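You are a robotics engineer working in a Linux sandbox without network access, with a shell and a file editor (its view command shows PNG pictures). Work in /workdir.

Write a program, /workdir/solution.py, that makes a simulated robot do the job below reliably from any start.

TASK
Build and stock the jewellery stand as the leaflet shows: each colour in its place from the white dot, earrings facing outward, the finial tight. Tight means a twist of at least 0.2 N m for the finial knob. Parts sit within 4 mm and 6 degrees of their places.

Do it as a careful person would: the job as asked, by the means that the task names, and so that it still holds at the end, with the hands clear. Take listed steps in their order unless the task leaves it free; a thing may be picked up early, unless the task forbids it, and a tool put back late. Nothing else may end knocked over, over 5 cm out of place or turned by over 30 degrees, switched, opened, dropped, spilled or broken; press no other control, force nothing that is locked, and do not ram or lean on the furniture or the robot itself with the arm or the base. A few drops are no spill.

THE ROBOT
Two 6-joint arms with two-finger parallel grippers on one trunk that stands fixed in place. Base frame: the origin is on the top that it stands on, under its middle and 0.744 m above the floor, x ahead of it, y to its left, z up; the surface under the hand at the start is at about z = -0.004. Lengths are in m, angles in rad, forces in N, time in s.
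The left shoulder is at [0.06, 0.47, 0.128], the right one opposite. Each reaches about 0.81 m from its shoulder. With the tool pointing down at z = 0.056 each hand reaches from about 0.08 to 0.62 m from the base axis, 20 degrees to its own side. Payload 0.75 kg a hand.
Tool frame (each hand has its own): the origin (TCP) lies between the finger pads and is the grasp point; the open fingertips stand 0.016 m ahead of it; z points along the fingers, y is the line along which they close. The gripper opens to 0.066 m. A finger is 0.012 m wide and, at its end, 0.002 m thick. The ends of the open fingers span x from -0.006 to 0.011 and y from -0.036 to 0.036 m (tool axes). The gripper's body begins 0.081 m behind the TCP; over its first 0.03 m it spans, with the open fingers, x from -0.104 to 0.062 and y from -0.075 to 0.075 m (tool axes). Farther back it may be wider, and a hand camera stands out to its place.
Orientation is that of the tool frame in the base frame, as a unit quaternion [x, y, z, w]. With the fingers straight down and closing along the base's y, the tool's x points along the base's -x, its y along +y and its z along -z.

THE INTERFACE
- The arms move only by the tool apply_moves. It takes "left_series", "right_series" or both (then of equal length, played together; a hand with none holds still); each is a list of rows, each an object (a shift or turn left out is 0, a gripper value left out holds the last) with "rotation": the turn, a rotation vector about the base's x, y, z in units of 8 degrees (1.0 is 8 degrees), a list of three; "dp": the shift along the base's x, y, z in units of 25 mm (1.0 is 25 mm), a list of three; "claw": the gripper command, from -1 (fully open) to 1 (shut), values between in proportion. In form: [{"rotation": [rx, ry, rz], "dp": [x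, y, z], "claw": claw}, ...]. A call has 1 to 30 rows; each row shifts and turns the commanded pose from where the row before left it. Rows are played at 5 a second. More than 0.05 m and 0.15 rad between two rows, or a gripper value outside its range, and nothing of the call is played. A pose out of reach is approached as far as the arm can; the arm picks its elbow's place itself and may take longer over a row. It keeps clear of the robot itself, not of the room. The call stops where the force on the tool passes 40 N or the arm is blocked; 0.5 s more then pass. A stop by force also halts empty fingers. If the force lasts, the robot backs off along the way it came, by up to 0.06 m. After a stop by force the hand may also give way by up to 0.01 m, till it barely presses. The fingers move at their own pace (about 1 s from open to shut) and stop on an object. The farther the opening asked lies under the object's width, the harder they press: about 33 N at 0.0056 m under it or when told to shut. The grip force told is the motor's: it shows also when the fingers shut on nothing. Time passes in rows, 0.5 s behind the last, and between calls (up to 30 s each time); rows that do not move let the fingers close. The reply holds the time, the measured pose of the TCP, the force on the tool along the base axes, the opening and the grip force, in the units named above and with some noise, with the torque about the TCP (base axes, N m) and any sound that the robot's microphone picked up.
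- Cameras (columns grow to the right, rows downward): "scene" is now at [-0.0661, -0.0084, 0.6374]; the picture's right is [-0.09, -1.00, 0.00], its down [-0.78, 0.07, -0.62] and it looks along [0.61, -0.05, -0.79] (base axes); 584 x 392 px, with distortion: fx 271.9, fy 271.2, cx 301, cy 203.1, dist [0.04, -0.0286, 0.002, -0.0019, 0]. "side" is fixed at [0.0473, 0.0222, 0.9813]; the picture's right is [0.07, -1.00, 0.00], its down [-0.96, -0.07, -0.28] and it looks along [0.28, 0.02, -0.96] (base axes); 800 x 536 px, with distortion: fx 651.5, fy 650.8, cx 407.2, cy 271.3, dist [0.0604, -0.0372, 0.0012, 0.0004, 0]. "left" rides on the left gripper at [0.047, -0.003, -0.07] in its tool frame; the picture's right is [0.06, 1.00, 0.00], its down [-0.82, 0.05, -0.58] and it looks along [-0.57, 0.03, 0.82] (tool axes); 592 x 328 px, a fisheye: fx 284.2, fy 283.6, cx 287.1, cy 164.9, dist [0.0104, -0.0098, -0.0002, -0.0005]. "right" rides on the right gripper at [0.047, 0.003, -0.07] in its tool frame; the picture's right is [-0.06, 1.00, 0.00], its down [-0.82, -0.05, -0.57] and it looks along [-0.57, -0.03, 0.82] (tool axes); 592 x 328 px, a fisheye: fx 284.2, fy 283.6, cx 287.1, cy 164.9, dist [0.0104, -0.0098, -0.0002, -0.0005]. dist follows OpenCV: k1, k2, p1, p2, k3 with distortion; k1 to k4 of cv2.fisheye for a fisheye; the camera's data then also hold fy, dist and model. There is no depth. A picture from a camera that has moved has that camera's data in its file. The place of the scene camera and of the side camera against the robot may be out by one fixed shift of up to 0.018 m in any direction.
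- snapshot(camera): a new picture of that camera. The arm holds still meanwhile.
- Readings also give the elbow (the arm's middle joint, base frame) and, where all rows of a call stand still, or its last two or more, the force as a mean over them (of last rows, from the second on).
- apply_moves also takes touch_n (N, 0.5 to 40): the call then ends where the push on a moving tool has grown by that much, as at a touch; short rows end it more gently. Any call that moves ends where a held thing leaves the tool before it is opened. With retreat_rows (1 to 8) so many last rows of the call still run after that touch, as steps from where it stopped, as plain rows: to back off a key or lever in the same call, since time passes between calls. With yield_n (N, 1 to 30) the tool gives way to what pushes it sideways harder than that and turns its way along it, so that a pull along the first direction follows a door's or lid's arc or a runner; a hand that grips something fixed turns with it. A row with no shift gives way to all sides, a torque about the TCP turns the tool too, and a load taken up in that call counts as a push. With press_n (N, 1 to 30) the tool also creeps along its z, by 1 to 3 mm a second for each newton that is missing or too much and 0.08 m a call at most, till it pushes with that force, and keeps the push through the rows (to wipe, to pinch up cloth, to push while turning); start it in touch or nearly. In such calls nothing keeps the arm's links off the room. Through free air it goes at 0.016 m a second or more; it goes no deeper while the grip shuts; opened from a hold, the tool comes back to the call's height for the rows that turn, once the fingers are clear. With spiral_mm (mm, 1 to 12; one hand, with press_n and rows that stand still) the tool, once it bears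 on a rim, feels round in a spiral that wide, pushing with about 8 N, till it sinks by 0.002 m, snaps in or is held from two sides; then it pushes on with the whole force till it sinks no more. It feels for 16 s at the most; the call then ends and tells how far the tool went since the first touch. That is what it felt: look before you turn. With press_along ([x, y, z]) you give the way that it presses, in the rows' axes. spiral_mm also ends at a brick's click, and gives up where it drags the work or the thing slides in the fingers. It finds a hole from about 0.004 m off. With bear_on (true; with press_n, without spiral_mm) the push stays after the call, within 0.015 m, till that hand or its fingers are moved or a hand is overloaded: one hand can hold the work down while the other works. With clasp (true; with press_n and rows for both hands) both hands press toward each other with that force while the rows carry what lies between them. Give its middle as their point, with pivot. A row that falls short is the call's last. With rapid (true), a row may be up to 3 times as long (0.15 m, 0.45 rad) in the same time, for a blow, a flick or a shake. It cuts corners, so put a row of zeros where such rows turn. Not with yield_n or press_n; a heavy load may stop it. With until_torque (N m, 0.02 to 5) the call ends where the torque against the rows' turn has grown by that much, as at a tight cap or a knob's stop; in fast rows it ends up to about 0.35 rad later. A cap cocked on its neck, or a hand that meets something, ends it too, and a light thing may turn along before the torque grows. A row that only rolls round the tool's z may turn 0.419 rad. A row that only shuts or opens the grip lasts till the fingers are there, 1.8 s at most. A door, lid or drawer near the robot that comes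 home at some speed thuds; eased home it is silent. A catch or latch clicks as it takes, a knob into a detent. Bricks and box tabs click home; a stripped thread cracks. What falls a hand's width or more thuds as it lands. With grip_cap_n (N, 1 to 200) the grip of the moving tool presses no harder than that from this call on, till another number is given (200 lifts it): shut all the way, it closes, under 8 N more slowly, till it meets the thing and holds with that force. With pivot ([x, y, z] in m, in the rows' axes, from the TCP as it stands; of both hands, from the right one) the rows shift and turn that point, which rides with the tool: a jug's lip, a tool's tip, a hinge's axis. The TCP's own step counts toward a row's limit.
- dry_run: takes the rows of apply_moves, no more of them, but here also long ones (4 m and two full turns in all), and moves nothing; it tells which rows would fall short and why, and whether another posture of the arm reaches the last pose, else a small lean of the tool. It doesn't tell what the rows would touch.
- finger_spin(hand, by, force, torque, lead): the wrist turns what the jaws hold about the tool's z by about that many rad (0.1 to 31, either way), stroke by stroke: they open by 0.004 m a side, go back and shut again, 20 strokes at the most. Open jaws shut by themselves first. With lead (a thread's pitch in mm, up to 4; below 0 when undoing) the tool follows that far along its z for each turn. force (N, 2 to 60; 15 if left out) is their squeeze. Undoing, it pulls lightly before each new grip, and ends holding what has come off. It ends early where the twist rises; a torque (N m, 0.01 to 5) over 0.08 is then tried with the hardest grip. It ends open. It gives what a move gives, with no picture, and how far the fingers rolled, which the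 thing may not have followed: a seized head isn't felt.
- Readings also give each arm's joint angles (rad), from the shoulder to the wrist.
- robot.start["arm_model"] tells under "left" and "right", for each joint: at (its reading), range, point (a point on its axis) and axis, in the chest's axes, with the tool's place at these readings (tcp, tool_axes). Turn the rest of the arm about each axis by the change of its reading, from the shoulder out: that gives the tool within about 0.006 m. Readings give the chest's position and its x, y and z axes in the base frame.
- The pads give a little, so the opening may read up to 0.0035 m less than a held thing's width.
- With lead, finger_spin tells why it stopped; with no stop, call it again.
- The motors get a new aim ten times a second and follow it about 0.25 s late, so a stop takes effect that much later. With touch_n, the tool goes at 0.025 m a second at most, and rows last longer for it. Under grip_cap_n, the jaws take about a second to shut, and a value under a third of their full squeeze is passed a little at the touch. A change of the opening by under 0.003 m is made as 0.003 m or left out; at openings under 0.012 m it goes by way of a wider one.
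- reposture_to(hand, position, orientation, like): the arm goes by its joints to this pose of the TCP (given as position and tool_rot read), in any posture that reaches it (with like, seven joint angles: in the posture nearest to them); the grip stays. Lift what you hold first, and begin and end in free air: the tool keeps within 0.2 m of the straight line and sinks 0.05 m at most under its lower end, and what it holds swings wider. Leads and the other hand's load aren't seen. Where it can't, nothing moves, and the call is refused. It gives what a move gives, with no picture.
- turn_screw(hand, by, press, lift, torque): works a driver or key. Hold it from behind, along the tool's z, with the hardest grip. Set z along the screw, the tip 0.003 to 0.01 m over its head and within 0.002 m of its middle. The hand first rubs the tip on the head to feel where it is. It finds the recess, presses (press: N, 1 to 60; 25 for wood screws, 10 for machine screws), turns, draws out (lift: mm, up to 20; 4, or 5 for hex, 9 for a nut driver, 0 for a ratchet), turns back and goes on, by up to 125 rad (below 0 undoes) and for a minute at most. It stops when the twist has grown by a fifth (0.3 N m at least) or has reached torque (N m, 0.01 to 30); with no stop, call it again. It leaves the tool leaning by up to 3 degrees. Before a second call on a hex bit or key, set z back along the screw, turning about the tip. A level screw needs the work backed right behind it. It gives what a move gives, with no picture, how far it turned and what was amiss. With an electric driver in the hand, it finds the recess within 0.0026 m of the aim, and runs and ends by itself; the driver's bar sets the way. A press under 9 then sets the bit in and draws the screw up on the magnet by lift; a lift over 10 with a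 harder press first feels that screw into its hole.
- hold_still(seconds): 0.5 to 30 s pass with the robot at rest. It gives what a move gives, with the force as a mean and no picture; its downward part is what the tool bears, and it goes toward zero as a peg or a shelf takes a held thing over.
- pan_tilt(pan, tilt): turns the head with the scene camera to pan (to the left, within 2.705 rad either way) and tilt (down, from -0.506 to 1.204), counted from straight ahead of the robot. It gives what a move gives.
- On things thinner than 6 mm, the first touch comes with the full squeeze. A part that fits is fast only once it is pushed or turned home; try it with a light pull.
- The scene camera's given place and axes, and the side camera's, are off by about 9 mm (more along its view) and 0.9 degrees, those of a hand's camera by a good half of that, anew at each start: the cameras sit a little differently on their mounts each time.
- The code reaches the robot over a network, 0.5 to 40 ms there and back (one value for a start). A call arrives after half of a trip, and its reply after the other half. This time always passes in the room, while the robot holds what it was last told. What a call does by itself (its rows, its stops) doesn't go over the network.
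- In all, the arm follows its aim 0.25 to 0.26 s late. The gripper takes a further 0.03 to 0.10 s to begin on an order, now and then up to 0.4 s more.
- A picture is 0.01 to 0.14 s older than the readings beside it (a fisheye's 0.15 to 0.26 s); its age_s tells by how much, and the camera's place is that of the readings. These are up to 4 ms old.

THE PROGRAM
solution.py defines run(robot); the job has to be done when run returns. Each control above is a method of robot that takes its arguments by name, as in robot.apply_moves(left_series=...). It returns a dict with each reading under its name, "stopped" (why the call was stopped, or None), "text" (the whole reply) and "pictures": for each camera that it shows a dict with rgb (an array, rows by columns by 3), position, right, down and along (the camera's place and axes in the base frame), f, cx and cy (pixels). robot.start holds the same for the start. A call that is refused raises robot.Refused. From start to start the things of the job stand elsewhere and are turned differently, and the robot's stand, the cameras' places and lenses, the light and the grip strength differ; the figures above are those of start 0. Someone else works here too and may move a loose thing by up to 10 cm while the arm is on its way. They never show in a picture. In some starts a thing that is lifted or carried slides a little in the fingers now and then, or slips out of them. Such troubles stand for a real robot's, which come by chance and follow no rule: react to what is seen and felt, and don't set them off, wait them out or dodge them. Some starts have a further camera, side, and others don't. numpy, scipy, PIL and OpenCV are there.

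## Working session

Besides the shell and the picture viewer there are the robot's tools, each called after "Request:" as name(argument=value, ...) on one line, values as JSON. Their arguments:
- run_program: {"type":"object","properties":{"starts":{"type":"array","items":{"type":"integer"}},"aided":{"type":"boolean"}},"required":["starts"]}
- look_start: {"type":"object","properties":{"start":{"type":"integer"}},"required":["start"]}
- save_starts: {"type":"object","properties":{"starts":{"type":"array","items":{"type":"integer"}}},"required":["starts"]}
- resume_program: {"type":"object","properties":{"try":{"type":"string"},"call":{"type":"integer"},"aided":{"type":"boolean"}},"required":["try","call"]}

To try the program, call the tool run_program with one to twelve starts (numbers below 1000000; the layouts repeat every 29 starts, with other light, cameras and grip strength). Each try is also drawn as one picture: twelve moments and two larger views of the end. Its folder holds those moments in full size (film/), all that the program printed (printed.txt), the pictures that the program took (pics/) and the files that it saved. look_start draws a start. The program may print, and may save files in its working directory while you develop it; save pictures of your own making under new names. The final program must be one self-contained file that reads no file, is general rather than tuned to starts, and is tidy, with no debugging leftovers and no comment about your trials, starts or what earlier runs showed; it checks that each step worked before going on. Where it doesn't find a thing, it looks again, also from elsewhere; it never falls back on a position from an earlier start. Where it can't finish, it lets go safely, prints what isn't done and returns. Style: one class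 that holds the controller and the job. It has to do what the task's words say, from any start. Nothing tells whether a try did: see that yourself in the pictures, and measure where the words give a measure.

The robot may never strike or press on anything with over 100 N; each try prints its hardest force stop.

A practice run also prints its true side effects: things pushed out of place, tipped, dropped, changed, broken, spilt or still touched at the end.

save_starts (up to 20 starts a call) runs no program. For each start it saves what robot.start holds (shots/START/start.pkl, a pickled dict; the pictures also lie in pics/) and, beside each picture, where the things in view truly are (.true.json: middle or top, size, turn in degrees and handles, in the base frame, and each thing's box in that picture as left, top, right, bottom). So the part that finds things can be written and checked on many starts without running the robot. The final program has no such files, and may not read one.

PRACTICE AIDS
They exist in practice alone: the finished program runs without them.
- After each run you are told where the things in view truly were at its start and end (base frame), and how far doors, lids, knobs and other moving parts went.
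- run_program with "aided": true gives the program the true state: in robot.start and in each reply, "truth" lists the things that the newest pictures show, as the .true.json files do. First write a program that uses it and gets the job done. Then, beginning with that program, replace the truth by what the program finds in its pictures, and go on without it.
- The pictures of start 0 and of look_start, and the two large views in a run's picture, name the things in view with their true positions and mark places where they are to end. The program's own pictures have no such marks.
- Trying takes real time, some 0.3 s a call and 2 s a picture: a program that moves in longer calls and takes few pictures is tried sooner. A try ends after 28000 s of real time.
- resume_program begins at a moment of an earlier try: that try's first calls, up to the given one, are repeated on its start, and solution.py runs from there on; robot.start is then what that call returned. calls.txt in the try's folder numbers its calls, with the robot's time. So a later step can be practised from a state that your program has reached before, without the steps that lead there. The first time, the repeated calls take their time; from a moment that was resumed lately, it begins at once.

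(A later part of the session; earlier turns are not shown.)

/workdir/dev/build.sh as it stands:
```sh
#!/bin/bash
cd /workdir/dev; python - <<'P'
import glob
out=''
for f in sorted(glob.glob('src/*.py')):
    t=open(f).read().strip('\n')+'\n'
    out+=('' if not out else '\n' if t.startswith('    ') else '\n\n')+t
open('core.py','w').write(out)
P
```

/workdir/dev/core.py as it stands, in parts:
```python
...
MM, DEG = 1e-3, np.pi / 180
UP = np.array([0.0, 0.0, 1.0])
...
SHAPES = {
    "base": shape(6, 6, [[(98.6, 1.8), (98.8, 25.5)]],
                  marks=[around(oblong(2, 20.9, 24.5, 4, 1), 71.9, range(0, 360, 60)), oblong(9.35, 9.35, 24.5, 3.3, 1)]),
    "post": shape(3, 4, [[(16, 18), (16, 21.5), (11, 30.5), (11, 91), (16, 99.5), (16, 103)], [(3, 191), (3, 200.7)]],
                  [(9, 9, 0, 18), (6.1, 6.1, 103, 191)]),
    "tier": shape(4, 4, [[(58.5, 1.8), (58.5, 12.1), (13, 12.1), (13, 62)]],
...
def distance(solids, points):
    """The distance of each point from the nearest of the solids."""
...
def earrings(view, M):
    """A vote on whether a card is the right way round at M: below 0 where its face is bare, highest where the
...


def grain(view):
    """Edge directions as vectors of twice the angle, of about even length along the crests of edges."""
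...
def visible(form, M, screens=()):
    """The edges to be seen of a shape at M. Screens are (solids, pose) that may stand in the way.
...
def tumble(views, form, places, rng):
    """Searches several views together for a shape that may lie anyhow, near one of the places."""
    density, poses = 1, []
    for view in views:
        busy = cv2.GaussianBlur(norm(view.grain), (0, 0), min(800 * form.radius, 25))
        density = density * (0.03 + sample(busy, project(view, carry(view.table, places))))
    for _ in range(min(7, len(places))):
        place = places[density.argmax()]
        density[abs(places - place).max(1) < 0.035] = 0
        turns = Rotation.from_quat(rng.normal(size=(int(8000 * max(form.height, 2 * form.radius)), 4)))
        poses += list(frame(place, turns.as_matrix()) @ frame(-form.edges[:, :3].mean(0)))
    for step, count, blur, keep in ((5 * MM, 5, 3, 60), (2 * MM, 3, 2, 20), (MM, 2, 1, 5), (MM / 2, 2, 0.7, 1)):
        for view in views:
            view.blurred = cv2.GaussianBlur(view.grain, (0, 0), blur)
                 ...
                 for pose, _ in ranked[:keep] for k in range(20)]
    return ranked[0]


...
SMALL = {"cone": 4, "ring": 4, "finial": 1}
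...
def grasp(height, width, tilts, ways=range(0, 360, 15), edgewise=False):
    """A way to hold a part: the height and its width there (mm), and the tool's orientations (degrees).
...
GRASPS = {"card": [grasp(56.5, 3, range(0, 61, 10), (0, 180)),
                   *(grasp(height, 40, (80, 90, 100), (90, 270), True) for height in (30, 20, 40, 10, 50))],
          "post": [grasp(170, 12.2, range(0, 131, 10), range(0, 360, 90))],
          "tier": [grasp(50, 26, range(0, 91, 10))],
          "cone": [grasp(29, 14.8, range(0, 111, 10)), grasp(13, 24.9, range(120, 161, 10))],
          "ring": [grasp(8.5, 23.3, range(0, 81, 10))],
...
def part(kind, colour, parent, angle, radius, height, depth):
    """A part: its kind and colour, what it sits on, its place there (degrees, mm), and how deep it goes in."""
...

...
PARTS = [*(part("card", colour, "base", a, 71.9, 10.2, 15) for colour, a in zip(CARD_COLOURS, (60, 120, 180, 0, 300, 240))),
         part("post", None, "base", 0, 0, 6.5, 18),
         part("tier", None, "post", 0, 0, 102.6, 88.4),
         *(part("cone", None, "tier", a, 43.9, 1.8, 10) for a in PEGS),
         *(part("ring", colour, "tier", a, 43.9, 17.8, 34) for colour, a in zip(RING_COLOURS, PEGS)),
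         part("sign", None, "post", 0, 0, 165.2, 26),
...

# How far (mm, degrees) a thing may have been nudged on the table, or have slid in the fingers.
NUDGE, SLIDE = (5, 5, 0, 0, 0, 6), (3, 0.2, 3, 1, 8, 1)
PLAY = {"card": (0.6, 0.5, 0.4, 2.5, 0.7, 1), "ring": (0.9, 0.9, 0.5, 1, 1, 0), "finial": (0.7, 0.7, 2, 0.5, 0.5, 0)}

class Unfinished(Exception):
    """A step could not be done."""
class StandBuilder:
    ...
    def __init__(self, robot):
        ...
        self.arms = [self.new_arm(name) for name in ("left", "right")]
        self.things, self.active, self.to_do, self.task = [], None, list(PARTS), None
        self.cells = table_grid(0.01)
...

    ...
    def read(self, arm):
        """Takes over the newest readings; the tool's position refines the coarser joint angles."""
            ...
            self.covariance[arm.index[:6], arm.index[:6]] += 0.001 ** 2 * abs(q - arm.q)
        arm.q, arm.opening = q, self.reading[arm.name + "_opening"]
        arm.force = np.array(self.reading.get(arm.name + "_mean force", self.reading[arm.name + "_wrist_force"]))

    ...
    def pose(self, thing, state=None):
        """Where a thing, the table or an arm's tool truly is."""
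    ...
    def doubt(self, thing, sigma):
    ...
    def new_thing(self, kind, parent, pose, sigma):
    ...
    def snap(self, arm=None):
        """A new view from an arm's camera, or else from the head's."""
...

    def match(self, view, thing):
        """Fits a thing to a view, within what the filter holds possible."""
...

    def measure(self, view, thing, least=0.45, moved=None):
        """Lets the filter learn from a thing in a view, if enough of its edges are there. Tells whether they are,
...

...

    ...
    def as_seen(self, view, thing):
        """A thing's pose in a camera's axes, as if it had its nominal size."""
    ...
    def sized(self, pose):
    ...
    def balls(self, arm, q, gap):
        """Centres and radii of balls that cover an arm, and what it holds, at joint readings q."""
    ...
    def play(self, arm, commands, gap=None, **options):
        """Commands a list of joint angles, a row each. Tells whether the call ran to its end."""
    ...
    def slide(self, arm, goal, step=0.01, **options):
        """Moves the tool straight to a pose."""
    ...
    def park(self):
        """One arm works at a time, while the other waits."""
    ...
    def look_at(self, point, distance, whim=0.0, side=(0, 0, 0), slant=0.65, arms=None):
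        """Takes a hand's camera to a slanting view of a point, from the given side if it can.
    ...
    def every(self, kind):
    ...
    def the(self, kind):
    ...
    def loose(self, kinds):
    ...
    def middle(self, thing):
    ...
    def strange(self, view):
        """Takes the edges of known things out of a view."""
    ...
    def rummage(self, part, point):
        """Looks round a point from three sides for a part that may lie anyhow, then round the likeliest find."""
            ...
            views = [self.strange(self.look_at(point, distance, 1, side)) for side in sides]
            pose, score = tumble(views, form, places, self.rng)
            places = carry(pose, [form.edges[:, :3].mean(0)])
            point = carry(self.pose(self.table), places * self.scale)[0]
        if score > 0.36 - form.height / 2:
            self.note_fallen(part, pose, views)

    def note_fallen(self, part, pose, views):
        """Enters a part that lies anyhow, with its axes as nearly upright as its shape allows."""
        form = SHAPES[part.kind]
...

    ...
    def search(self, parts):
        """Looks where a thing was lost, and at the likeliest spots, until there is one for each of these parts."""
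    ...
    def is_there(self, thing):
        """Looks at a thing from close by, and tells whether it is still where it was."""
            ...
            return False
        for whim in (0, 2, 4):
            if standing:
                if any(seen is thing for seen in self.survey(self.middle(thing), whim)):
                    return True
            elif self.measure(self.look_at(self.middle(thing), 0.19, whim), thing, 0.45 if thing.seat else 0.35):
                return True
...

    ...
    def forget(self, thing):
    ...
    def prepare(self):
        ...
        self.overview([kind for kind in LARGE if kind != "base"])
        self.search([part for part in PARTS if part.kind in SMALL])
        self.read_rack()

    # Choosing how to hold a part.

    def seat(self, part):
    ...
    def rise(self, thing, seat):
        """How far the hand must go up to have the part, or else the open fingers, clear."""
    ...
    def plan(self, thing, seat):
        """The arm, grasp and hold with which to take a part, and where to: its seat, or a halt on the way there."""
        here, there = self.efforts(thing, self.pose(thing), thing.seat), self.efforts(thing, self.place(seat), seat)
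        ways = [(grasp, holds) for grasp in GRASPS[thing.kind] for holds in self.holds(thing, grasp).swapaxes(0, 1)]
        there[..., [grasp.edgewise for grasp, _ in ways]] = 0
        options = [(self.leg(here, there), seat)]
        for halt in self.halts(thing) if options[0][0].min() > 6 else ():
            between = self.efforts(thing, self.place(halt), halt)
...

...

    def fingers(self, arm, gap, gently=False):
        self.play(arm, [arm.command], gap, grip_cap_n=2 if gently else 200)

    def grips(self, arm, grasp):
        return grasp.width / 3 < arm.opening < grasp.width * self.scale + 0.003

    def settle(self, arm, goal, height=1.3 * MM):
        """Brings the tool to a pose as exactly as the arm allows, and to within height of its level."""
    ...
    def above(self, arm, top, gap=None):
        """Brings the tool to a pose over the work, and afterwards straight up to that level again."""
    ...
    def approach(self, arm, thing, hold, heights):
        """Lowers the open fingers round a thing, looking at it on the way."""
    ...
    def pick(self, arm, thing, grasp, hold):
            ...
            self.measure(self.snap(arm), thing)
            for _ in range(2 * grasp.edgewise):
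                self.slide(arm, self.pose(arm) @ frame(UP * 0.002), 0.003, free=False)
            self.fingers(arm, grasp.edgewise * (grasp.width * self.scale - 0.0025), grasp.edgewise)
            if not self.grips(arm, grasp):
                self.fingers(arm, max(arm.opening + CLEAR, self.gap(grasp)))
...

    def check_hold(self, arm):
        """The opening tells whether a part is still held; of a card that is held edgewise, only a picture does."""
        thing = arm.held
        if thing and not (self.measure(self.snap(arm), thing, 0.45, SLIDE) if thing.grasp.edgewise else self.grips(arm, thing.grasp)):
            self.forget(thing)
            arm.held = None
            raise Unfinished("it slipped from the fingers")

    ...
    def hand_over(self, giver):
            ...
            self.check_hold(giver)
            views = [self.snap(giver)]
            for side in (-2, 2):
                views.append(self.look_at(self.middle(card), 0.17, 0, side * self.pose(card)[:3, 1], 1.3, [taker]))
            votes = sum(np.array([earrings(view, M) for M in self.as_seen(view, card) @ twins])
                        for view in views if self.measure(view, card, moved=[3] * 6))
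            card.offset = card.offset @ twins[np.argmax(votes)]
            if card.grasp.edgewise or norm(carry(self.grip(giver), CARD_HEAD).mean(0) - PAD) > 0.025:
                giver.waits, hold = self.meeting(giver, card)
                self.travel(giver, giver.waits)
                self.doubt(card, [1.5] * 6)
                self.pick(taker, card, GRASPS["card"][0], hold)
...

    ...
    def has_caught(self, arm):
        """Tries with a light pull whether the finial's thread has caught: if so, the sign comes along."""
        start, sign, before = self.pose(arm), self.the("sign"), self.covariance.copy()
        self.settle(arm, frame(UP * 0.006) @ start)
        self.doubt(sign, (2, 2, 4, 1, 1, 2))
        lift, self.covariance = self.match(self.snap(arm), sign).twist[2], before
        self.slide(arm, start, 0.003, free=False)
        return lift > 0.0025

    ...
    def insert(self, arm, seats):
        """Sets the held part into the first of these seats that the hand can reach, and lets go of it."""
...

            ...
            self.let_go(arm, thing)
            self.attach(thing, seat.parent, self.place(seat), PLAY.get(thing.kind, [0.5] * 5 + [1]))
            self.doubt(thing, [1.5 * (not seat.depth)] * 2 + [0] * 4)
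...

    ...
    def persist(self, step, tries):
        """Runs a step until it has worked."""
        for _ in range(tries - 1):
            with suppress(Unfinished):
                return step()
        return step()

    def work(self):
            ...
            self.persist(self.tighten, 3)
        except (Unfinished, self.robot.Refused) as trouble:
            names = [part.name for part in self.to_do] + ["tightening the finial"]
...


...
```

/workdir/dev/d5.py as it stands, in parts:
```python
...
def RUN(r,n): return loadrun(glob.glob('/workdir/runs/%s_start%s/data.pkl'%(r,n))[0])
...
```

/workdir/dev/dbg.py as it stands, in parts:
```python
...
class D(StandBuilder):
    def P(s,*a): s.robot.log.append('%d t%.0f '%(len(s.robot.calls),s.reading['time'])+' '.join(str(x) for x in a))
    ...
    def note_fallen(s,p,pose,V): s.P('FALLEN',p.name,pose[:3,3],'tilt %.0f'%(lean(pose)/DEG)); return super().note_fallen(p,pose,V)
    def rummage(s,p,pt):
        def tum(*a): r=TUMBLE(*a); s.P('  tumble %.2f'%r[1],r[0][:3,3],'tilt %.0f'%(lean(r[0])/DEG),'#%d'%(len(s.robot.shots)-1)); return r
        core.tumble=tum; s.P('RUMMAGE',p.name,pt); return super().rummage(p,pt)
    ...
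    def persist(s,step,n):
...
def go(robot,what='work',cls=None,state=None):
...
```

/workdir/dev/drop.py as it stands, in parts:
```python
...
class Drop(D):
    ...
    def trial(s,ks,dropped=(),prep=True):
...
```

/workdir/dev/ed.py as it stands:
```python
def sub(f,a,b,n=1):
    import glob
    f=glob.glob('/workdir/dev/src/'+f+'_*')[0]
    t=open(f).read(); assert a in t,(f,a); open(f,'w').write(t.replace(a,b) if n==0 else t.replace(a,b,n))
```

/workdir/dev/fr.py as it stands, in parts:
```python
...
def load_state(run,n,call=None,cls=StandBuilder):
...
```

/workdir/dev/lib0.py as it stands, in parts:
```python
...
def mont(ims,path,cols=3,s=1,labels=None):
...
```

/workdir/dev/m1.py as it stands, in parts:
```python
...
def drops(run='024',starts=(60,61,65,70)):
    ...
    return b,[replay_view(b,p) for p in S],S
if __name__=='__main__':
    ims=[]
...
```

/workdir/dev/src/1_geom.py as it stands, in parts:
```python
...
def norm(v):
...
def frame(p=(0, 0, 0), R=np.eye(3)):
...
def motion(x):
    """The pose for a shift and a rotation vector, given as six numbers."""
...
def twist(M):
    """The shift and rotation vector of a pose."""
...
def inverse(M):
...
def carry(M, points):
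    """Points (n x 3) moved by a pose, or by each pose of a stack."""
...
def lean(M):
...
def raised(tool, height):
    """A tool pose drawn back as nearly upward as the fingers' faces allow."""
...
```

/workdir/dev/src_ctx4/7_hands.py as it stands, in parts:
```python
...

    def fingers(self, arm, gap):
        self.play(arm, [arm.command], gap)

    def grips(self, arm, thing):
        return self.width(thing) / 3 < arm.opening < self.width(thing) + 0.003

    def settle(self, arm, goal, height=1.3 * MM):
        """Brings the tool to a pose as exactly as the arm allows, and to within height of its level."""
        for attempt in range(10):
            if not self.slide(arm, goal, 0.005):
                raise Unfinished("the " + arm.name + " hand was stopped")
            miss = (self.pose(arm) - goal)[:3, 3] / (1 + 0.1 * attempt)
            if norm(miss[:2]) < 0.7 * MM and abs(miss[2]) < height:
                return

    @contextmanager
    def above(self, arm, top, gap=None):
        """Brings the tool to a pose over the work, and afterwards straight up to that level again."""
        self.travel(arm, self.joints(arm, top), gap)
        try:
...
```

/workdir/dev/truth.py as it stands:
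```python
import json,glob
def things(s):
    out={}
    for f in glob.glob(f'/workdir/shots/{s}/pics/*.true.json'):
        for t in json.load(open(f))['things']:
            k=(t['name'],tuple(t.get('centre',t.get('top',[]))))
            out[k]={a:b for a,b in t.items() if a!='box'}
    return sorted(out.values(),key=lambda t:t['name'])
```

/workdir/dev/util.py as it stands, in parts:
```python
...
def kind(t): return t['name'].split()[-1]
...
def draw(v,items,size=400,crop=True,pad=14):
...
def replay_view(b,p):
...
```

View /tmp/v/b.png

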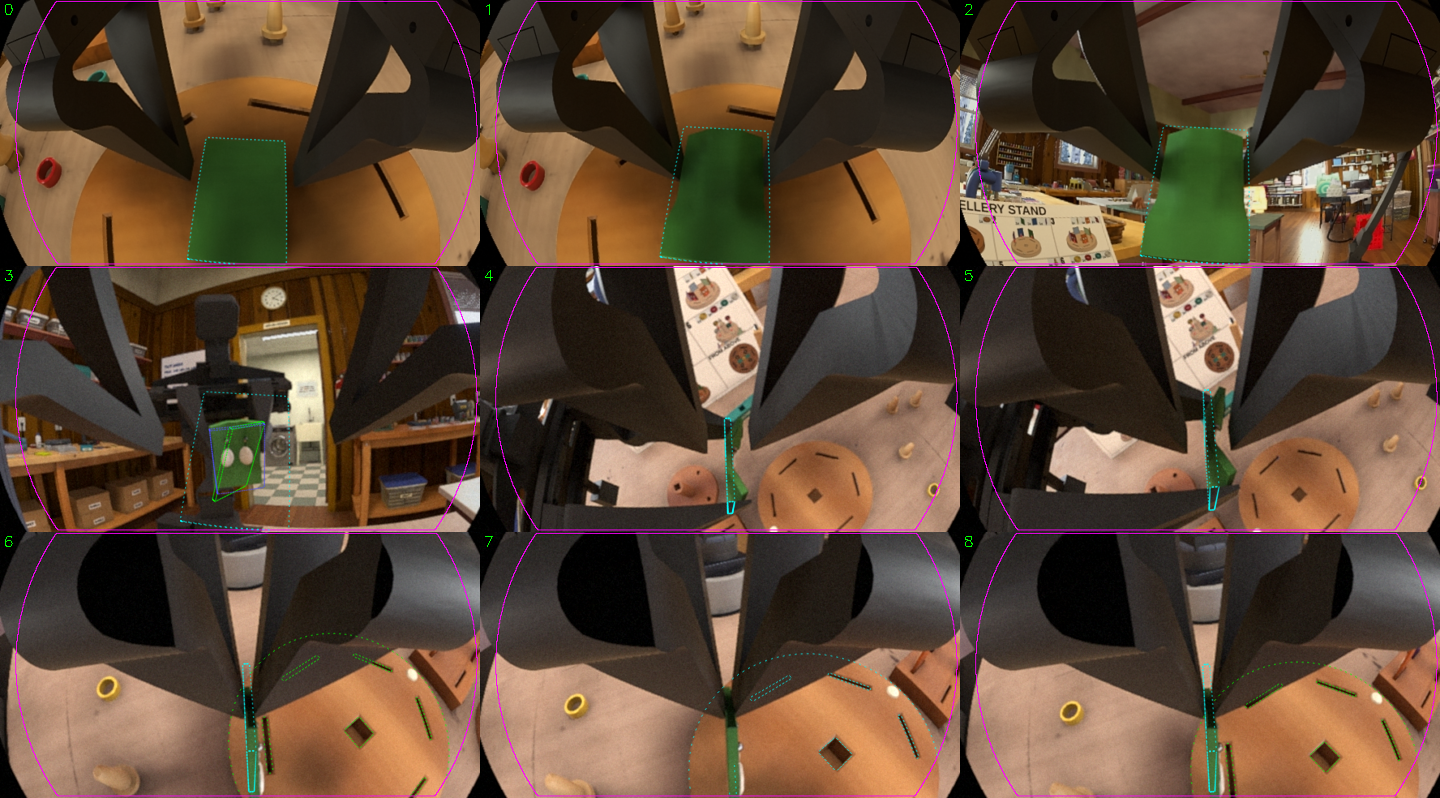

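```bash
cd /workdir
cat > solution.py <<'E'
import os; os.environ['OPENBLAS_NUM_THREADS']='1'
import sys; sys.path.insert(0,'/workdir/dev')
from drop import *
class X(Drop):
    def job(s):
        t=s.task.thing; s.is_there(t); arm,g,hold,tg=s.plan(t,s.task.seat); rise=s.rise(t,None); w=g.width*s.scale
        def st(): return '%.1f/%.1f'%((arm.opening-w)*1e3,s.reading[arm.name+'_gripper_force'])
        with s.above(arm,raised(s.pose(t)@hold,rise),s.gap(g)):
            s.approach(arm,t,hold,(rise/2,0))
            for k in range(3):
                s.slide(arm,s.pose(arm)@frame(UP*.002),.003,free=False); print('F',arm.force[2])
                if arm.force[2]>5: break
            s.slide(arm,s.pose(arm),free=False); print('relaxed',arm.force[2])
            for cap in (2,200):
                for off in (.9,.6,.3,.1,-.1,-.3,-.5):
                    s.fingers(arm,w+.005); t0=s.reading['time']; s.play(arm,[arm.command],w+off*MM,grip_cap_n=cap); a=st(); dt=s.reading['time']-t0
                    s.play(arm,[arm.command]*3); b=st(); s.play(arm,[arm.command]*3)
                    print(cap,off,'%.1fs'%dt,a,b,st(),arm.force[2])
                    if s.reading[arm.name+'_gripper_force']>2.8: break
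                s.snap(arm)
        print(st()); s.measure(s.snap(arm),t)
def run(robot): go(robot,'job',X,'029_start63/state_112.pkl')
E
```

```text
(no output)
```

Request:
resume_program(try="029_start63", call=112, aided=true)

```text
start 63: the program ran to its end; ended at 359 s after 69 calls; force stops 0; side effects: js card green is still touched; picture: runs/030_start63/film.png
truly, at the start (base frame, m): jewellery stand base middle [0.284, 0.121, 0.01], turned -23.0 degrees; stand post middle [0.317, -0.24, 0.097], turned -73.0 degrees; ring tier middle [0.423, 0.391, 0.028], turned -72.0 degrees; header sign middle [0.546, -0.041, 0.01], turned -105.0 degrees; ring cone middle [0.223, -0.107, 0.022], turned 91.0 degrees; resin ring middle [0.278, -0.295, 0.002], turned -112.0 degrees; ring cone middle [0.211, -0.242, 0.022], turned -116.0 degrees; resin ring middle [0.091, -0.187, 0.002], turned -32.0 degrees; ring cone middle [0.294, -0.058, 0.007], turned -134.0 degrees; resin ring middle [0.173, -0.121, 0.002], turned 2.0 degrees; ring cone middle [0.254, -0.204, 0.022], turned 52.0 degrees; resin ring middle [0.453, -0.266, 0.002], turned 113.0 degrees; drop earring card middle [0.25, 0.378, 0.032], turned -114.0 degrees; drop earring card middle [0.177, 0.331, 0.032], turned -114.0 degrees; drop earring card middle [0.235, 0.463, 0.032], turned -114.0 degrees; drop earring card middle [0.221, 0.312, 0.032], turned -114.0 degrees
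truly, at the end (base frame, m): jewellery stand base middle [0.284, 0.121, 0.01], turned -23.0 degrees; stand post middle [0.317, -0.24, 0.097], turned -73.0 degrees; ring tier middle [0.423, 0.391, 0.028], turned -72.0 degrees; header sign middle [0.546, -0.041, 0.01], turned -105.0 degrees; ring cone middle [0.223, -0.107, 0.022], turned 91.0 degrees; resin ring middle [0.278, -0.295, 0.002], turned -112.0 degrees; ring cone middle [0.211, -0.242, 0.022], turned -116.0 degrees; resin ring middle [0.091, -0.187, 0.002], turned -32.0 degrees; ring cone middle [0.294, -0.058, 0.007], turned -134.0 degrees; resin ring middle [0.173, -0.121, 0.002], turned 2.0 degrees; ring cone middle [0.254, -0.204, 0.022], turned 52.0 degrees; resin ring middle [0.453, -0.266, 0.002], turned 113.0 degrees; drop earring card middle [0.25, 0.378, 0.032], turned -114.0 degrees; drop earring card middle [0.177, 0.331, 0.032], turned -114.0 degrees; drop earring card middle [0.235, 0.463, 0.032], turned -114.0 degrees; drop earring card middle [0.278, 0.324, 0.023], turned 141.0 degrees
F 6.57
relaxed 2.03
2 0.9 0.9s 1.5/0.5 1.5/0.1 1.3/0.1 -0.67
2 0.6 0.9s 0.2/1.0 0.2/1.6 0.2/1.1 -0.75
2 0.3 0.9s 0.0/1.7 0.0/2.2 0.0/2.3 -0.79
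2 0.1 0.9s 1.0/0.1 1.0/0.1 1.0/0.0 -1.17
2 -0.1 0.7s 1.0/0.0 1.0/0.1 1.0/0.1 -1.09
2 -0.3 1.5s 0.2/1.3 0.2/1.3 0.2/1.3 0.11
2 -0.5 1.1s -0.8/3.2 -0.8/2.7 -0.8/3.1 0.08
200 0.9 0.9s 1.1/0.1 1.1/0.0 1.1/0.0 -0.06
200 0.6 0.9s 0.2/0.0 0.2/0.0 0.2/0.0 0.15
200 0.3 0.9s 0.2/0.0 0.2/0.1 0.2/0.1 0.1
200 0.1 0.9s 0.2/0.2 0.2/0.1 0.2/0.0 -0.05
200 -0.1 0.7s 0.2/0.0 0.2/0.1 0.2/0.0 0.71
200 -0.3 0.9s 0.0/1.5 0.0/1.7 0.0/1.3 -0.11
200 -0.5 0.9s 0.0/2.6 0.0/2.3 0.0/2.3 -0.14
0.0/2.1
fitted 0 cpu 2
```

```bash
cd /workdir/dev && cat > tr.py <<'E'
"""tr.py run start kind: when did a (unique) truth thing move"""
from d5 import *
d=RUN(*sys.argv[1:3]); last=None
for k,p in enumerate(d['shots']):
    for x in p.get('truth') or []:
        if kind(x)==sys.argv[3] and (last is None or norm(np.subtract(x['centre'],last))>.0015): last=x['centre']; print(k,p['call'],p['tag'][-40:],x['centre'],x['tilt'])
E
python tr.py 029 62 post; grep "INSERT\|TEXT" ../runs/029_start62/log.txt
```

```text
0 3 prepare/overview/snap [0.383, -0.018, 0.098] 0
97 660 persist/fit_next/bring/insert/feel/snap [0.383, -0.016, 0.098] 1
98 696 persist/fit_next/bring/insert/feel/snap [0.384, -0.018, 0.098] 0
99 699 persist/fit_next/bring/insert/feel/snap [0.383, -0.016, 0.098] 1
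100 732 persist/fit_next/confirm/look_at/snap [0.384, -0.018, 0.098] 0
102 738 persist/fit_next/bring/insert/feel/snap [0.383, -0.015, 0.098] 2
103 781 persist/fit_next/bring/insert/feel/snap [0.383, -0.017, 0.098] 0
104 784 persist/fit_next/bring/insert/feel/snap [0.391, -0.017, 0.098] 4
105 824 persist/fit_next/bring/insert/feel/snap [0.432, 0.088, 0.015] 90
171 t480 INSERT 0.015
339 t723 INSERT 0.015
527 t995 INSERT 0.015
735 t1298 INSERT 0.015
932 t1584 INSERT 0.015
```

```bash
cd /workdir/dev && python - <<'E'
from fr import *
b,d=load_state('029',62,660)
for k in (79,80,97,98,99,102,103,104):
    v=replay_view(b,d['shots'][k]); arm=v.owner; c,r=b.balls(arm,arm.q,arm.opening); post=b.the('post')
    g=distance(post.form.solids,carry(inverse(b.pose(post)),c)/b.scale)-r; j=g.argmin()
    print(k,j,'%.1f'%(g.min()*1e3),'post axis in tool', (carry(inverse(b.pose(arm))@b.pose(post),np.array([[0,0,.1],[0,0,.195]]))*1e3).round().tolist(), b.middle(post)*1e3)
E
```

```text
79 28 19.8 post axis in tool [[30.0, -83.0, -36.0], [-53.0, -83.0, -81.0]] [387.32 -26.18  97.06]
80 28 13.4 post axis in tool [[23.0, -68.0, -38.0], [-59.0, -68.0, -86.0]] [387.32 -26.18  97.06]
97 28 9.8 post axis in tool [[23.0, -68.0, -40.0], [-57.0, -67.0, -90.0]] [387.32 -26.18  97.06]
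98 28 17.4 post axis in tool [[29.0, -85.0, -37.0], [-52.0, -83.0, -87.0]] [387.32 -26.18  97.06]
99 28 10.8 post axis in tool [[25.0, -69.0, -40.0], [-57.0, -69.0, -89.0]] [387.32 -26.18  97.06]
102 28 8.5 post axis in tool [[25.0, -68.0, -40.0], [-55.0, -69.0, -92.0]] [387.32 -26.18  97.06]
103 28 14.7 post axis in tool [[31.0, -84.0, -37.0], [-48.0, -83.0, -89.0]] [387.32 -26.18  97.06]
104 28 9.6 post axis in tool [[24.0, -69.0, -41.0], [-56.0, -70.0, -91.0]] [387.32 -26.18  97.06]
```

```bash
cd /workdir/dev && python - <<'E'
from fr import *
b,d=load_state('029',66,86); ims=[]
card=[t for t in b.every('card') if t.colour=='green'][0]
print(b.middle(card)*1e3,[t for t in d['shots'][36]['truth'] if kind(t)=='card'][-1], b.state[card.index]*np.repeat([1e3,1/DEG],3),np.sqrt(np.diag(b.covariance))[card.index]*np.repeat([1e3,1/DEG],3))
for k in (36,38,39,44):
    v=replay_view(b,d['shots'][k]); f=b.match(v,card); M=b.as_seen(v,card)@motion(f.twist)
    c=b.covariance.copy(); b.doubt(card,PLAY['card']); g=b.match(v,card); b.covariance=c; N=b.as_seen(v,card)@motion(g.twist)
    print(k,f.share,g.share,g.twist*np.repeat([1e3,1/DEG],3))
    ims+=[draw(v,[(X,visible(card.form,X)[::3])],360) for X in (M,N)]
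mont(ims,'/tmp/v/b.png',4)
E
```

```text
[232.85 334.3   30.1 ] {'name': 'drop earring card', 'centre': [0.232, 0.331, 0.03], 'size': [0.04, 0.005, 0.06], 'yaw': -122.0, 'tilt': 2, 'foot_top_z': [0.0, 0.06]} [ 0.06  0.15 -0.15 -2.09 -3.13  0.09] [0.47 0.54 0.28 0.61 0.55 0.65]
36 0.39662580377748313 0.8851962818403095 [-0.31  0.9  -0.13 -1.46  0.93 -0.07]
38 0.397984012166645 0.9093800773193532 [-0.32  0.76  0.04 -1.7   0.86 -0.07]
39 0.46008215243853134 0.8824878729805244 [-0.45  1.05  0.01 -1.37  0.65 -0.03]
44 0.7361166816566524 0.9204249662751256 [-0.56  0.82  0.3  -1.32  0.44 -0.18]
```

View /tmp/v/b.png

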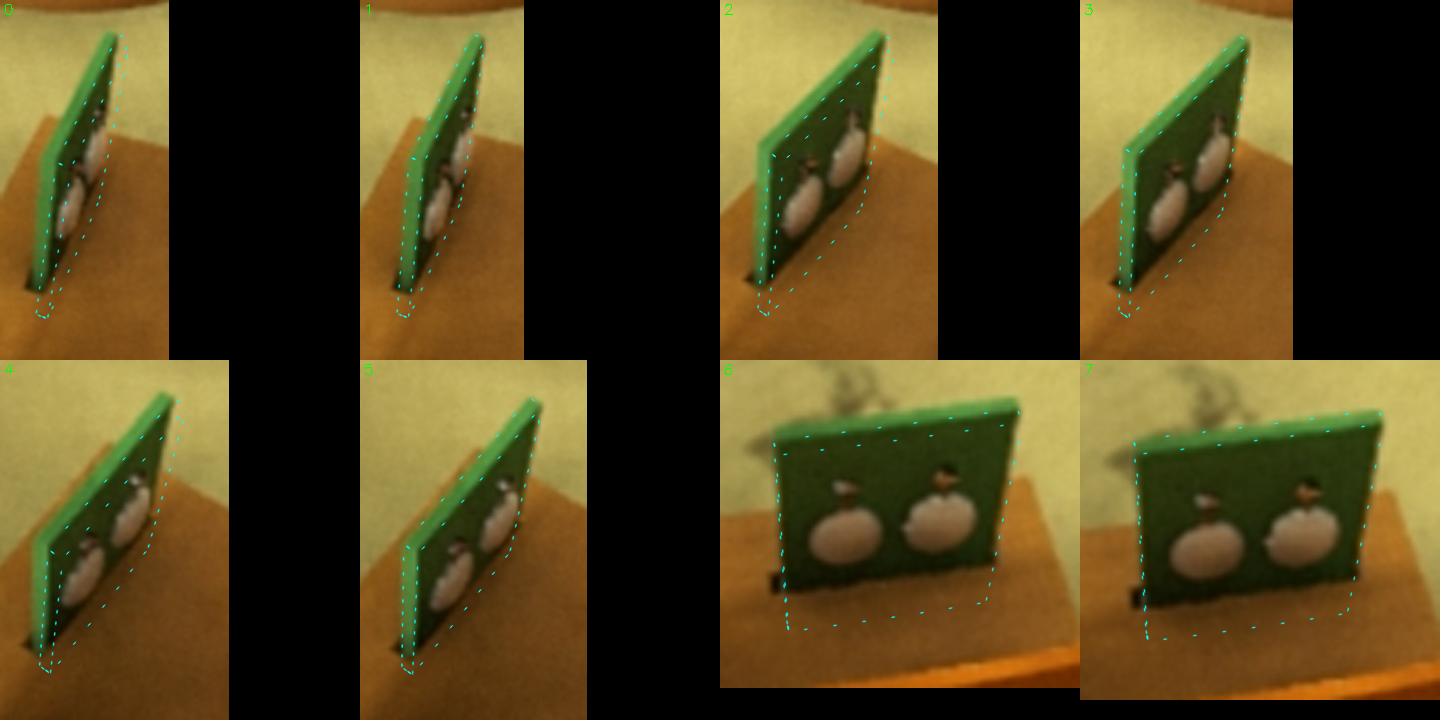

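```bash
cd /workdir/dev && cp -r src src_ctx6 && python - <<'E'
from ed import sub
sub('3z','''PLAY = {"card": (0.6, 0.5, 0.4, 2.5, 0.7, 1), "ring": (0.9, 0.9, 0.5, 1, 1, 0), "finial": (0.7, 0.7, 2, 0.5, 0.5, 0)}''',
'''PLAY = {**dict.fromkeys(GRASPS, (0.5, 0.5, 0.5, 0.5, 0.5, 1)), "card": (0.6, 0.5, 0.4, 2.5, 0.7, 1),
        "ring": (0.9, 0.9, 0.5, 1, 1, 0), "finial": (0.7, 0.7, 2, 0.5, 0.5, 0)}''')
sub('3z','or have slid in the fingers.','have slid in the fingers, or sit off its seat.')
sub('6','''        for whim in (0, 2, 4):
            if standing:''','''        self.doubt(thing, PLAY[thing.kind])
        for whim in (0, 2, 4):
            if standing:''')
sub('6','''        self.search([part for part in PARTS if part.kind in SMALL])
''','''        self.search([part for part in PARTS if part.kind in SMALL])
        for thing in self.loose(("post", "tier", "sign")):
            self.is_there(thing)
''')
sub('4','''        arm.q, arm.opening = q, self.reading[arm.name + "_opening"]
''','''        arm.q, arm.opening, arm.squeeze = q, self.reading[arm.name + "_opening"], self.reading[arm.name + "_gripper_force"]
''')
sub('4','''    def measure(self, view''','''    def glimpse(self, view, thing, moved):
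        """Fits a thing to a view as if it might have moved by about that much, and lets the filter learn nothing."""
        before = self.covariance.copy()
        self.doubt(thing, moved)
        found, self.covariance = self.match(view, thing), before
        return found

    def measure(self, view''')
sub('7','''    def fingers(self, arm, gap, gently=False):
        self.play(arm, [arm.command], gap, grip_cap_n=2 if gently else 200)

    def grips(self, arm, grasp):
        return grasp.width / 3 < arm.opening < grasp.width * self.scale + 0.003
''','''    def fingers(self, arm, gap):
        self.play(arm, [arm.command], gap)

    def grips(self, arm, grasp):
        return grasp.width / 3 < arm.opening < grasp.width * self.scale + 0.003 and arm.squeeze > 0.6

    def pinch(self, arm, width):
        """Sets the fingertips lightly down beside a flat card, and shuts them bit by bit until they just hold it."""
        for _ in range(3):
            if arm.force[2] < 5:
                self.slide(arm, self.pose(arm) @ frame(UP * 0.002), 0.003, free=False)
        for lift in (0, 0.3, 0.5):
            if arm.force[2] > 2.5:
                self.slide(arm, frame(UP * lift * MM) @ self.pose(arm), free=False)
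        for spare in np.arange(0.8, -2, -0.2):
            if arm.squeeze < 1.7:
                self.fingers(arm, width + 0.005)
                self.fingers(arm, width + spare * MM)
''')
sub('7','''            for _ in range(2 * grasp.edgewise):
                self.slide(arm, self.pose(arm) @ frame(UP * 0.002), 0.003, free=False)
            self.fingers(arm, grasp.edgewise * (grasp.width * self.scale - 0.0025), grasp.edgewise)
''','''            if grasp.edgewise:
                self.pinch(arm, grasp.width * self.scale)
            else:
                self.fingers(arm, 0)
''')
sub('7','''        """The opening tells whether a part is still held; of a card that is held edgewise, only a picture does."""
        thing = arm.held
        if thing and not (self.measure(self.snap(arm), thing, 0.45, SLIDE) if thing.grasp.edgewise else self.grips(arm, thing.grasp)):
            self.forget(thing)
''','''        if arm.held and not self.grips(arm, arm.held.grasp):
            self.forget(arm.held)
''')
sub('7','''            views = [self.snap(giver)]
            for side in (-2, 2):
                views.append(self.look_at(self.middle(card), 0.17, 0, side * self.pose(card)[:3, 1], 1.3, [taker]))
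            votes = sum(np.array([earrings(view, M) for M in self.as_seen(view, card) @ twins])
                        for view in views if self.measure(view, card, moved=[3] * 6))
            card.offset = card.offset @ twins[np.argmax(votes)]
''','''            views, votes = [self.snap(giver)], np.zeros(len(twins))
            self.measure(views[0], card, moved=SLIDE)
            for side in (-2, 2):
                views.append(self.look_at(self.middle(card), 0.17, 1, side * self.pose(card)[:3, 1], 1.3, [taker]))
            for view in views:
                found = self.glimpse(view, card, [3] * 6)
                if found.share > 0.45:
                    votes += [earrings(view, M) for M in self.as_seen(view, card) @ motion(found.twist) @ twins]
            if not votes.any():
                raise Unfinished("its face cannot be made out")
            card.offset = card.offset @ twins[votes.argmax()]
''')
sub('7','self.doubt(card, [1.5] * 6)','self.doubt(card, [2.5] * 3 + [1.5] * 3)')
sub('7','''        start, sign, before = self.pose(arm), self.the("sign"), self.covariance.copy()
        self.settle(arm, frame(UP * 0.006) @ start)
        self.doubt(sign, (2, 2, 4, 1, 1, 2))
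        lift, self.covariance = self.match(self.snap(arm), sign).twist[2], before
''','''        start = self.pose(arm)
        self.settle(arm, frame(UP * 0.006) @ start)
        lift = self.glimpse(self.snap(arm), self.the("sign"), (2, 2, 4, 1, 1, 2)).twist[2]
''')
sub('7','PLAY.get(thing.kind, [0.5] * 5 + [1])','PLAY[thing.kind]')
E
./build.sh
cat > m3.py <<'E'
"""finder benchmark: first-stage rummage views of all recorded drops. m3.py variant half"""
from m1 import *
cv2.setNumThreads(1)
def cases():
    for n,c,name in drops():
        if not (n in(60,61) and 'tier' in name): yield '024',n,c,name
    for r,n in sorted({(f.split('/')[-2][:3],int(f.split('start')[1].split('/')[0])) for f in glob.glob('/workdir/runs/0*/data.pkl') if f.split('/')[-2][:3] in RUNS}):
        L=RUN(r,n)['log']
        for i,l in enumerate(L):
            if 'slipped' in l and 'RUMMAGE' in L[i+2]: yield r,n,int(l.split()[0]),L[i+1].split('STATE ')[1]
RUNS=['029']
def load_case(r,n,c):
    b,d=load_state(r,n,c); S=[p for p in d['shots'] if p['call']>=c][:6]; V=[replay_view(b,p) for p in S[:3]]
    return b,V,S,(b.at*[1,1,0]+UP*.02 if r=='024' else b.lost)
if __name__=='__main__':
  for j,(r,n,c,name) in enumerate(cases()):
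    if j%2!=int(sys.argv[1]): continue
    b,V,S,pt=load_case(r,n,c); k=name.split()[-1]; t0=time.time(); part=[p for p in PARTS if p.name==name][0]; W=list(V); res=[]
    class Stop(Exception): pass
    def tum(*a): res.extend(TUMBLE(*a)); raise Stop
    TUMBLE=tumble; core.tumble=tum; b.look_at=lambda *a:W.pop(0)
    with suppress(Stop): b.rummage(part,pt)
    M,s=res; mid=carry(b.pose(b.table)@b.sized(M),[UP*SHAPES[k].height/2*b.scale])[0]
    T=sorted([t for p in S[:4] for t in p['truth'] if kind(t)==k],key=lambda t:norm(t['centre']-mid))
    th=b.new_thing(k,b.table,b.pose(b.table)@b.sized(M),[.7]*3+[1.5]*3); sh=[b.match(v,th).share for v in V]
    e=norm(mid-T[0]['centre'])*1e3 if T else -1
    print(r,n,c,name,'%.2f'%s,np.array(sh),'err %.0f'%e,'MISS' if e>6 else '',flush=True)
E
(python m3.py 0 > /tmp/m0.txt & python m3.py 1 > /tmp/m1.txt; wait); sort /tmp/m0.txt /tmp/m1.txt
```

```text
024 60 130 green card 0.89 [0.92 0.87 0.89] err 4 
024 60 153 yellow card 0.78 [0.75 0.84 0.85] err 4 
024 60 176 orange card 0.65 [0.96 0.93 0.81] err 4 
024 60 215 post 0.36 [0.83 0.64 0.7 ] err 3 
024 60 257 cone 0.51 [0.75 0.7  0.72] err 3 
024 60 291 sign 0.83 [0.85 0.9  0.91] err 4 
024 60 313 finial 0.35 [0.44 0.4  0.24] err -1 
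024 61 120 yellow card 0.74 [0.85 0.84 0.82] err 2 
024 61 142 orange card 0.57 [0.83 0.67 0.78] err 4 
024 61 165 red card 0.81 [0.82 0.85 0.87] err 4 
024 61 187 post 0.16 [0.21 0.23 0.34] err 102 MISS
024 61 236 cone 0.48 [0.71 0.56 0.72] err 2 
024 61 273 finial 0.75 [0.69 0.76 0.75] err -1 
024 61 98 green card 0.82 [0.78 0.88 0.69] err 4 
024 65 100 green card 0.77 [0.93 0.74 0.78] err 1 
024 65 122 yellow card 0.77 [0.88 0.92 0.8 ] err 2 
024 65 143 orange card 0.82 [0.92 0.83 0.82] err 2 
024 65 164 red card 0.71 [0.86 0.84 0.88] err 2 
024 65 186 post 0.41 [0.73 0.73 0.74] err 2 
024 65 208 tier 0.59 [0.69 0.79 0.78] err 2 
024 65 230 cone 0.65 [0.74 0.78 0.74] err 2 
024 65 254 yellow ring 0.68 [0.84 0.77 0.57] err 2 
024 65 277 sign 0.93 [0.88 0.83 0.92] err 2 
024 65 302 finial 0.27 [0.37 0.25 0.32] err -1 
024 70 146 green card 0.73 [0.93 0.82 0.78] err 4 
024 70 170 yellow card 0.83 [0.86 0.85 0.85] err 4 
024 70 196 orange card 0.79 [0.92 0.78 0.8 ] err 4 
024 70 217 red card 0.71 [0.85 0.8  0.83] err 4 
024 70 238 post 0.36 [0.16 0.64 0.63] err 3 
024 70 260 tier 0.65 [0.6  0.69 0.62] err 5 
024 70 282 cone 0.59 [0.65 0.74 0.71] err 3 
024 70 310 sign 0.89 [0.83 0.78 0.78] err 3 
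024 70 334 finial 0.34 [0.5  0.39 0.39] err -1 
029 62 135 green card 0.69 [0.86 0.85 0.74] err 10 MISS
029 63 178 yellow card 0.85 [0.87 0.84 0.82] err 8 MISS
029 63 298 orange card 0.28 [0.47 0.12 0.39] err 111 MISS
029 63 358 red card 0.72 [0.86 0.84 0.9 ] err 9 MISS
029 63 87 green card 0.73 [0.98 0.85 0.8 ] err 10 MISS
029 64 1077 red card 0.77 [0.88 0.91 0.77] err 9 MISS
029 64 134 green card 0.85 [0.89 0.84 0.75] err 8 MISS
029 64 867 yellow card 0.37 [0 0 0] err 175 MISS
029 64 989 orange card 0.66 [0.75 0.81 0.86] err 8 MISS
029 66 128 green card 0.69 [0.87 0.91 0.96] err 2 
029 66 217 yellow card 0.74 [0.87 0.86 0.77] err 4 
```

```bash
cd /workdir/dev && sed -i "s/if e>6 else/if e>15 else/" m3.py && python - <<'E'
from m3 import *
ims=[]
for r,n,c in (('029',63,298),('029',64,867),('024',61,187),('024',60,313),('024',65,302),('024',70,334)):
    b,V,S,pt=load_case(r,n,c)
    for v in V[1:2]:
        b.strange(v); p=norm(v.du)**2+norm(v.dv)**2; print(n,c,np.percentile(p[v.free>0],[30,50,70]))
        ims+=[cv2.resize(np.ascontiguousarray(x[::-1,::-1]),None,fx=.63,fy=.63,interpolation=cv2.INTER_AREA) for x in (v.rgb,np.dstack([np.uint8(norm(v.grain).clip(0,1.5)*170)]*3))]
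mont(ims,'/tmp/v/b.png',4)
E
```

```text
63 298 [ 7.7  18.84 66.84]
64 867 [12.22 23.54 68.32]
61 187 [12.81 25.79 67.95]
60 313 [ 6.92 18.23 92.8 ]
65 302 [10.22 23.76 91.05]
70 334 [ 4.19  9.4  26.93]
```

View /tmp/v/b.png

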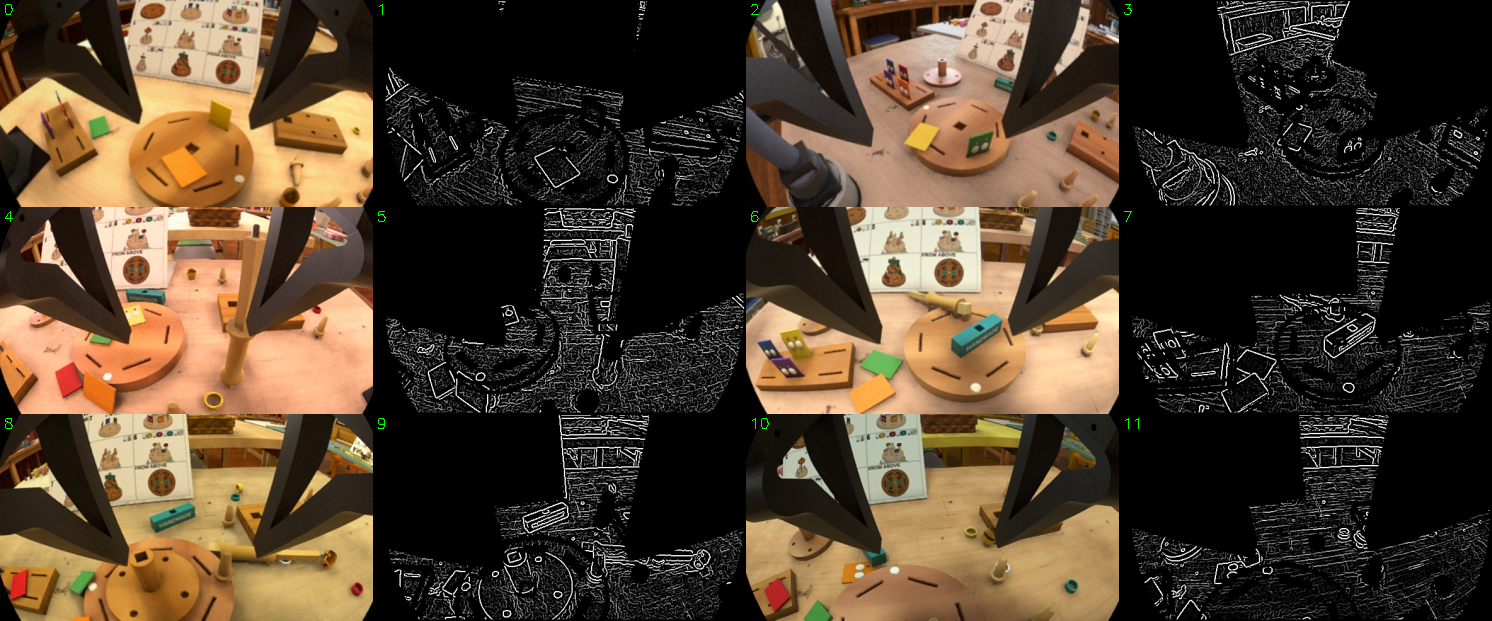

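```bash
cd /workdir/dev && python - <<'E'
from ed import sub
sub('3','busy = cv2.GaussianBlur(norm(view.grain), (0, 0)','busy = cv2.GaussianBlur(norm(view.grain) ** 2, (0, 0)')
sub('6','if thing.kind in ("leaflet", "sign", *SMALL):','if thing.kind not in ("base", "rack", "block", "tier"):')
sub('6','        view.grain[known > 0] = 0\n','        view.grain *= (norm(view.grain) * (known == 0) / 1.4)[..., None]\n')
sub('6','"""Takes the edges of known things out of a view."""','"""Takes faint edges, and those of known things, out of a view."""')
sub('6','''        places = (self.cells[near < 0.17, None] +''','''        cells = self.cells[(near < 0.17) & (norm(self.cells) > 0.1)]
        places = (cells[:, None] +''')
E
./build.sh; (python m3.py 0 > /tmp/m0.txt & python m3.py 1 > /tmp/m1.txt; wait); sort /tmp/m0.txt /tmp/m1.txt | grep -v "card 0.[6-9]"
```

```text
024 60 215 post 0.22 [0.19 0.22 0.31] err 201 MISS
024 60 257 cone 0.50 [0.77 0.72 0.72] err 3 
024 60 291 sign 0.84 [0.8  0.84 0.86] err 4 
024 60 313 finial 0.37 [0.43 0.41 0.24] err -1 
024 61 187 post 0.16 [0.2  0.23 0.38] err 113 MISS
024 61 236 cone 0.49 [0.72 0.6  0.74] err 2 
024 61 273 finial 0.78 [0.67 0.75 0.76] err -1 
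024 65 186 post 0.42 [0.76 0.76 0.76] err 1 
024 65 208 tier 0.51 [0.67 0.79 0.78] err 2 
024 65 230 cone 0.64 [0.73 0.78 0.73] err 2 
024 65 254 yellow ring 0.68 [0.85 0.74 0.56] err 3 
024 65 277 sign 0.93 [0.9  0.82 0.91] err 1 
024 65 302 finial 0.26 [0.45 0.4  0.27] err -1 
024 70 238 post 0.34 [0.12 0.67 0.66] err 3 
024 70 260 tier 0.63 [0.6  0.69 0.62] err 5 
024 70 282 cone 0.55 [0.67 0.74 0.7 ] err 3 
024 70 310 sign 0.92 [0.83 0.78 0.78] err 3 
024 70 334 finial 0.40 [0.   0.76 0.73] err -1 
```

```bash
cd /workdir/dev && python - <<'E'
from ed import sub
sub('6','''            pose, score = tumble(views, form, places, self.rng)
''','''            pose = tumble(views, form, places, self.rng)
''')
sub('6','''        if score > 0.36 - form.height / 2:
            self.note_fallen(part, pose, views)
''','''        self.note_fallen(part, pose, views)
''')
sub('3','    return ranked[0]\n','    return ranked[0][0]\n')
sub('6','"""Enters a part that lies anyhow, with its axes as nearly upright as its shape allows."""','"""Enters a part that lies anyhow, with its axes as nearly upright as its shape allows, if two views show it."""')
sub('6','''        for view in views:
            self.measure(view, thing)

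    def clearance''','''        if [self.measure(view, thing, 0.48) for view in views].count(True) < 2:
            self.things.pop()

    def clearance''')
sub('6',', thing, 0.45 if thing.seat else 0.35):',', thing):')
sub('7','''        there[..., [grasp.edgewise for grasp, _ in ways]] = 0
''','''        there[..., [grasp.edgewise for grasp, _ in ways]] = 0
        here += max(self.setbacks - 1, 0) * self.rng.random(here.shape)
''')
sub('7','''or a halt on the way there."""''','''or a halt on the way there.

        After setbacks it chooses more freely."""''')
sub('8','''        for _ in range(tries - 1):
            with suppress(Unfinished):
                return step()
        return step()''','''        self.setbacks = 0
        while self.setbacks < tries - 1:
            with suppress(Unfinished):
                return step()
            self.setbacks += 1
        return step()''')
sub('4','self.things, self.active, self.to_do, self.task = [], None, list(PARTS), None','self.things, self.active, self.to_do, self.task, self.setbacks = [], None, list(PARTS), None, 0')
sub('8','except (Unfinished, self.robot.Refused) as trouble:','except (Unfinished, ValueError, self.robot.Refused) as trouble:')
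import re
t=open('dbg.py').read()
t=t.replace("s.P('  tumble %.2f'%r[1],r[0][:3,3],'tilt %.0f'%(lean(r[0])/DEG)","s.P('  tumble',r[:3,3],'tilt %.0f'%(lean(r)/DEG)")
open('dbg.py','w').write(t)
t=open('m3.py').read().replace("res.extend(TUMBLE(*a))","res.extend([TUMBLE(*a),0])"); open('m3.py','w').write(t)
E
./build.sh; cd ..; python -c "
import numpy as np; print(np.linalg.LinAlgError.__mro__)"; cat > solution.py <<'E'
import os; os.environ['OPENBLAS_NUM_THREADS']='1'
import sys; sys.path.insert(0,'/workdir/dev')
from drop import *
class X(Drop):
    def job(s):
        K=[6,7,8,12,16,17]; s.trial(K,K); s.to_do=[]; s.persist(s.tighten,2); s.park(); s.snap()
def run(robot): go(robot,'job',X)
E
```

```text
(<class 'numpy.linalg.LinAlgError'>, <class 'ValueError'>, <class 'Exception'>, <class 'BaseException'>, <class 'object'>)
```

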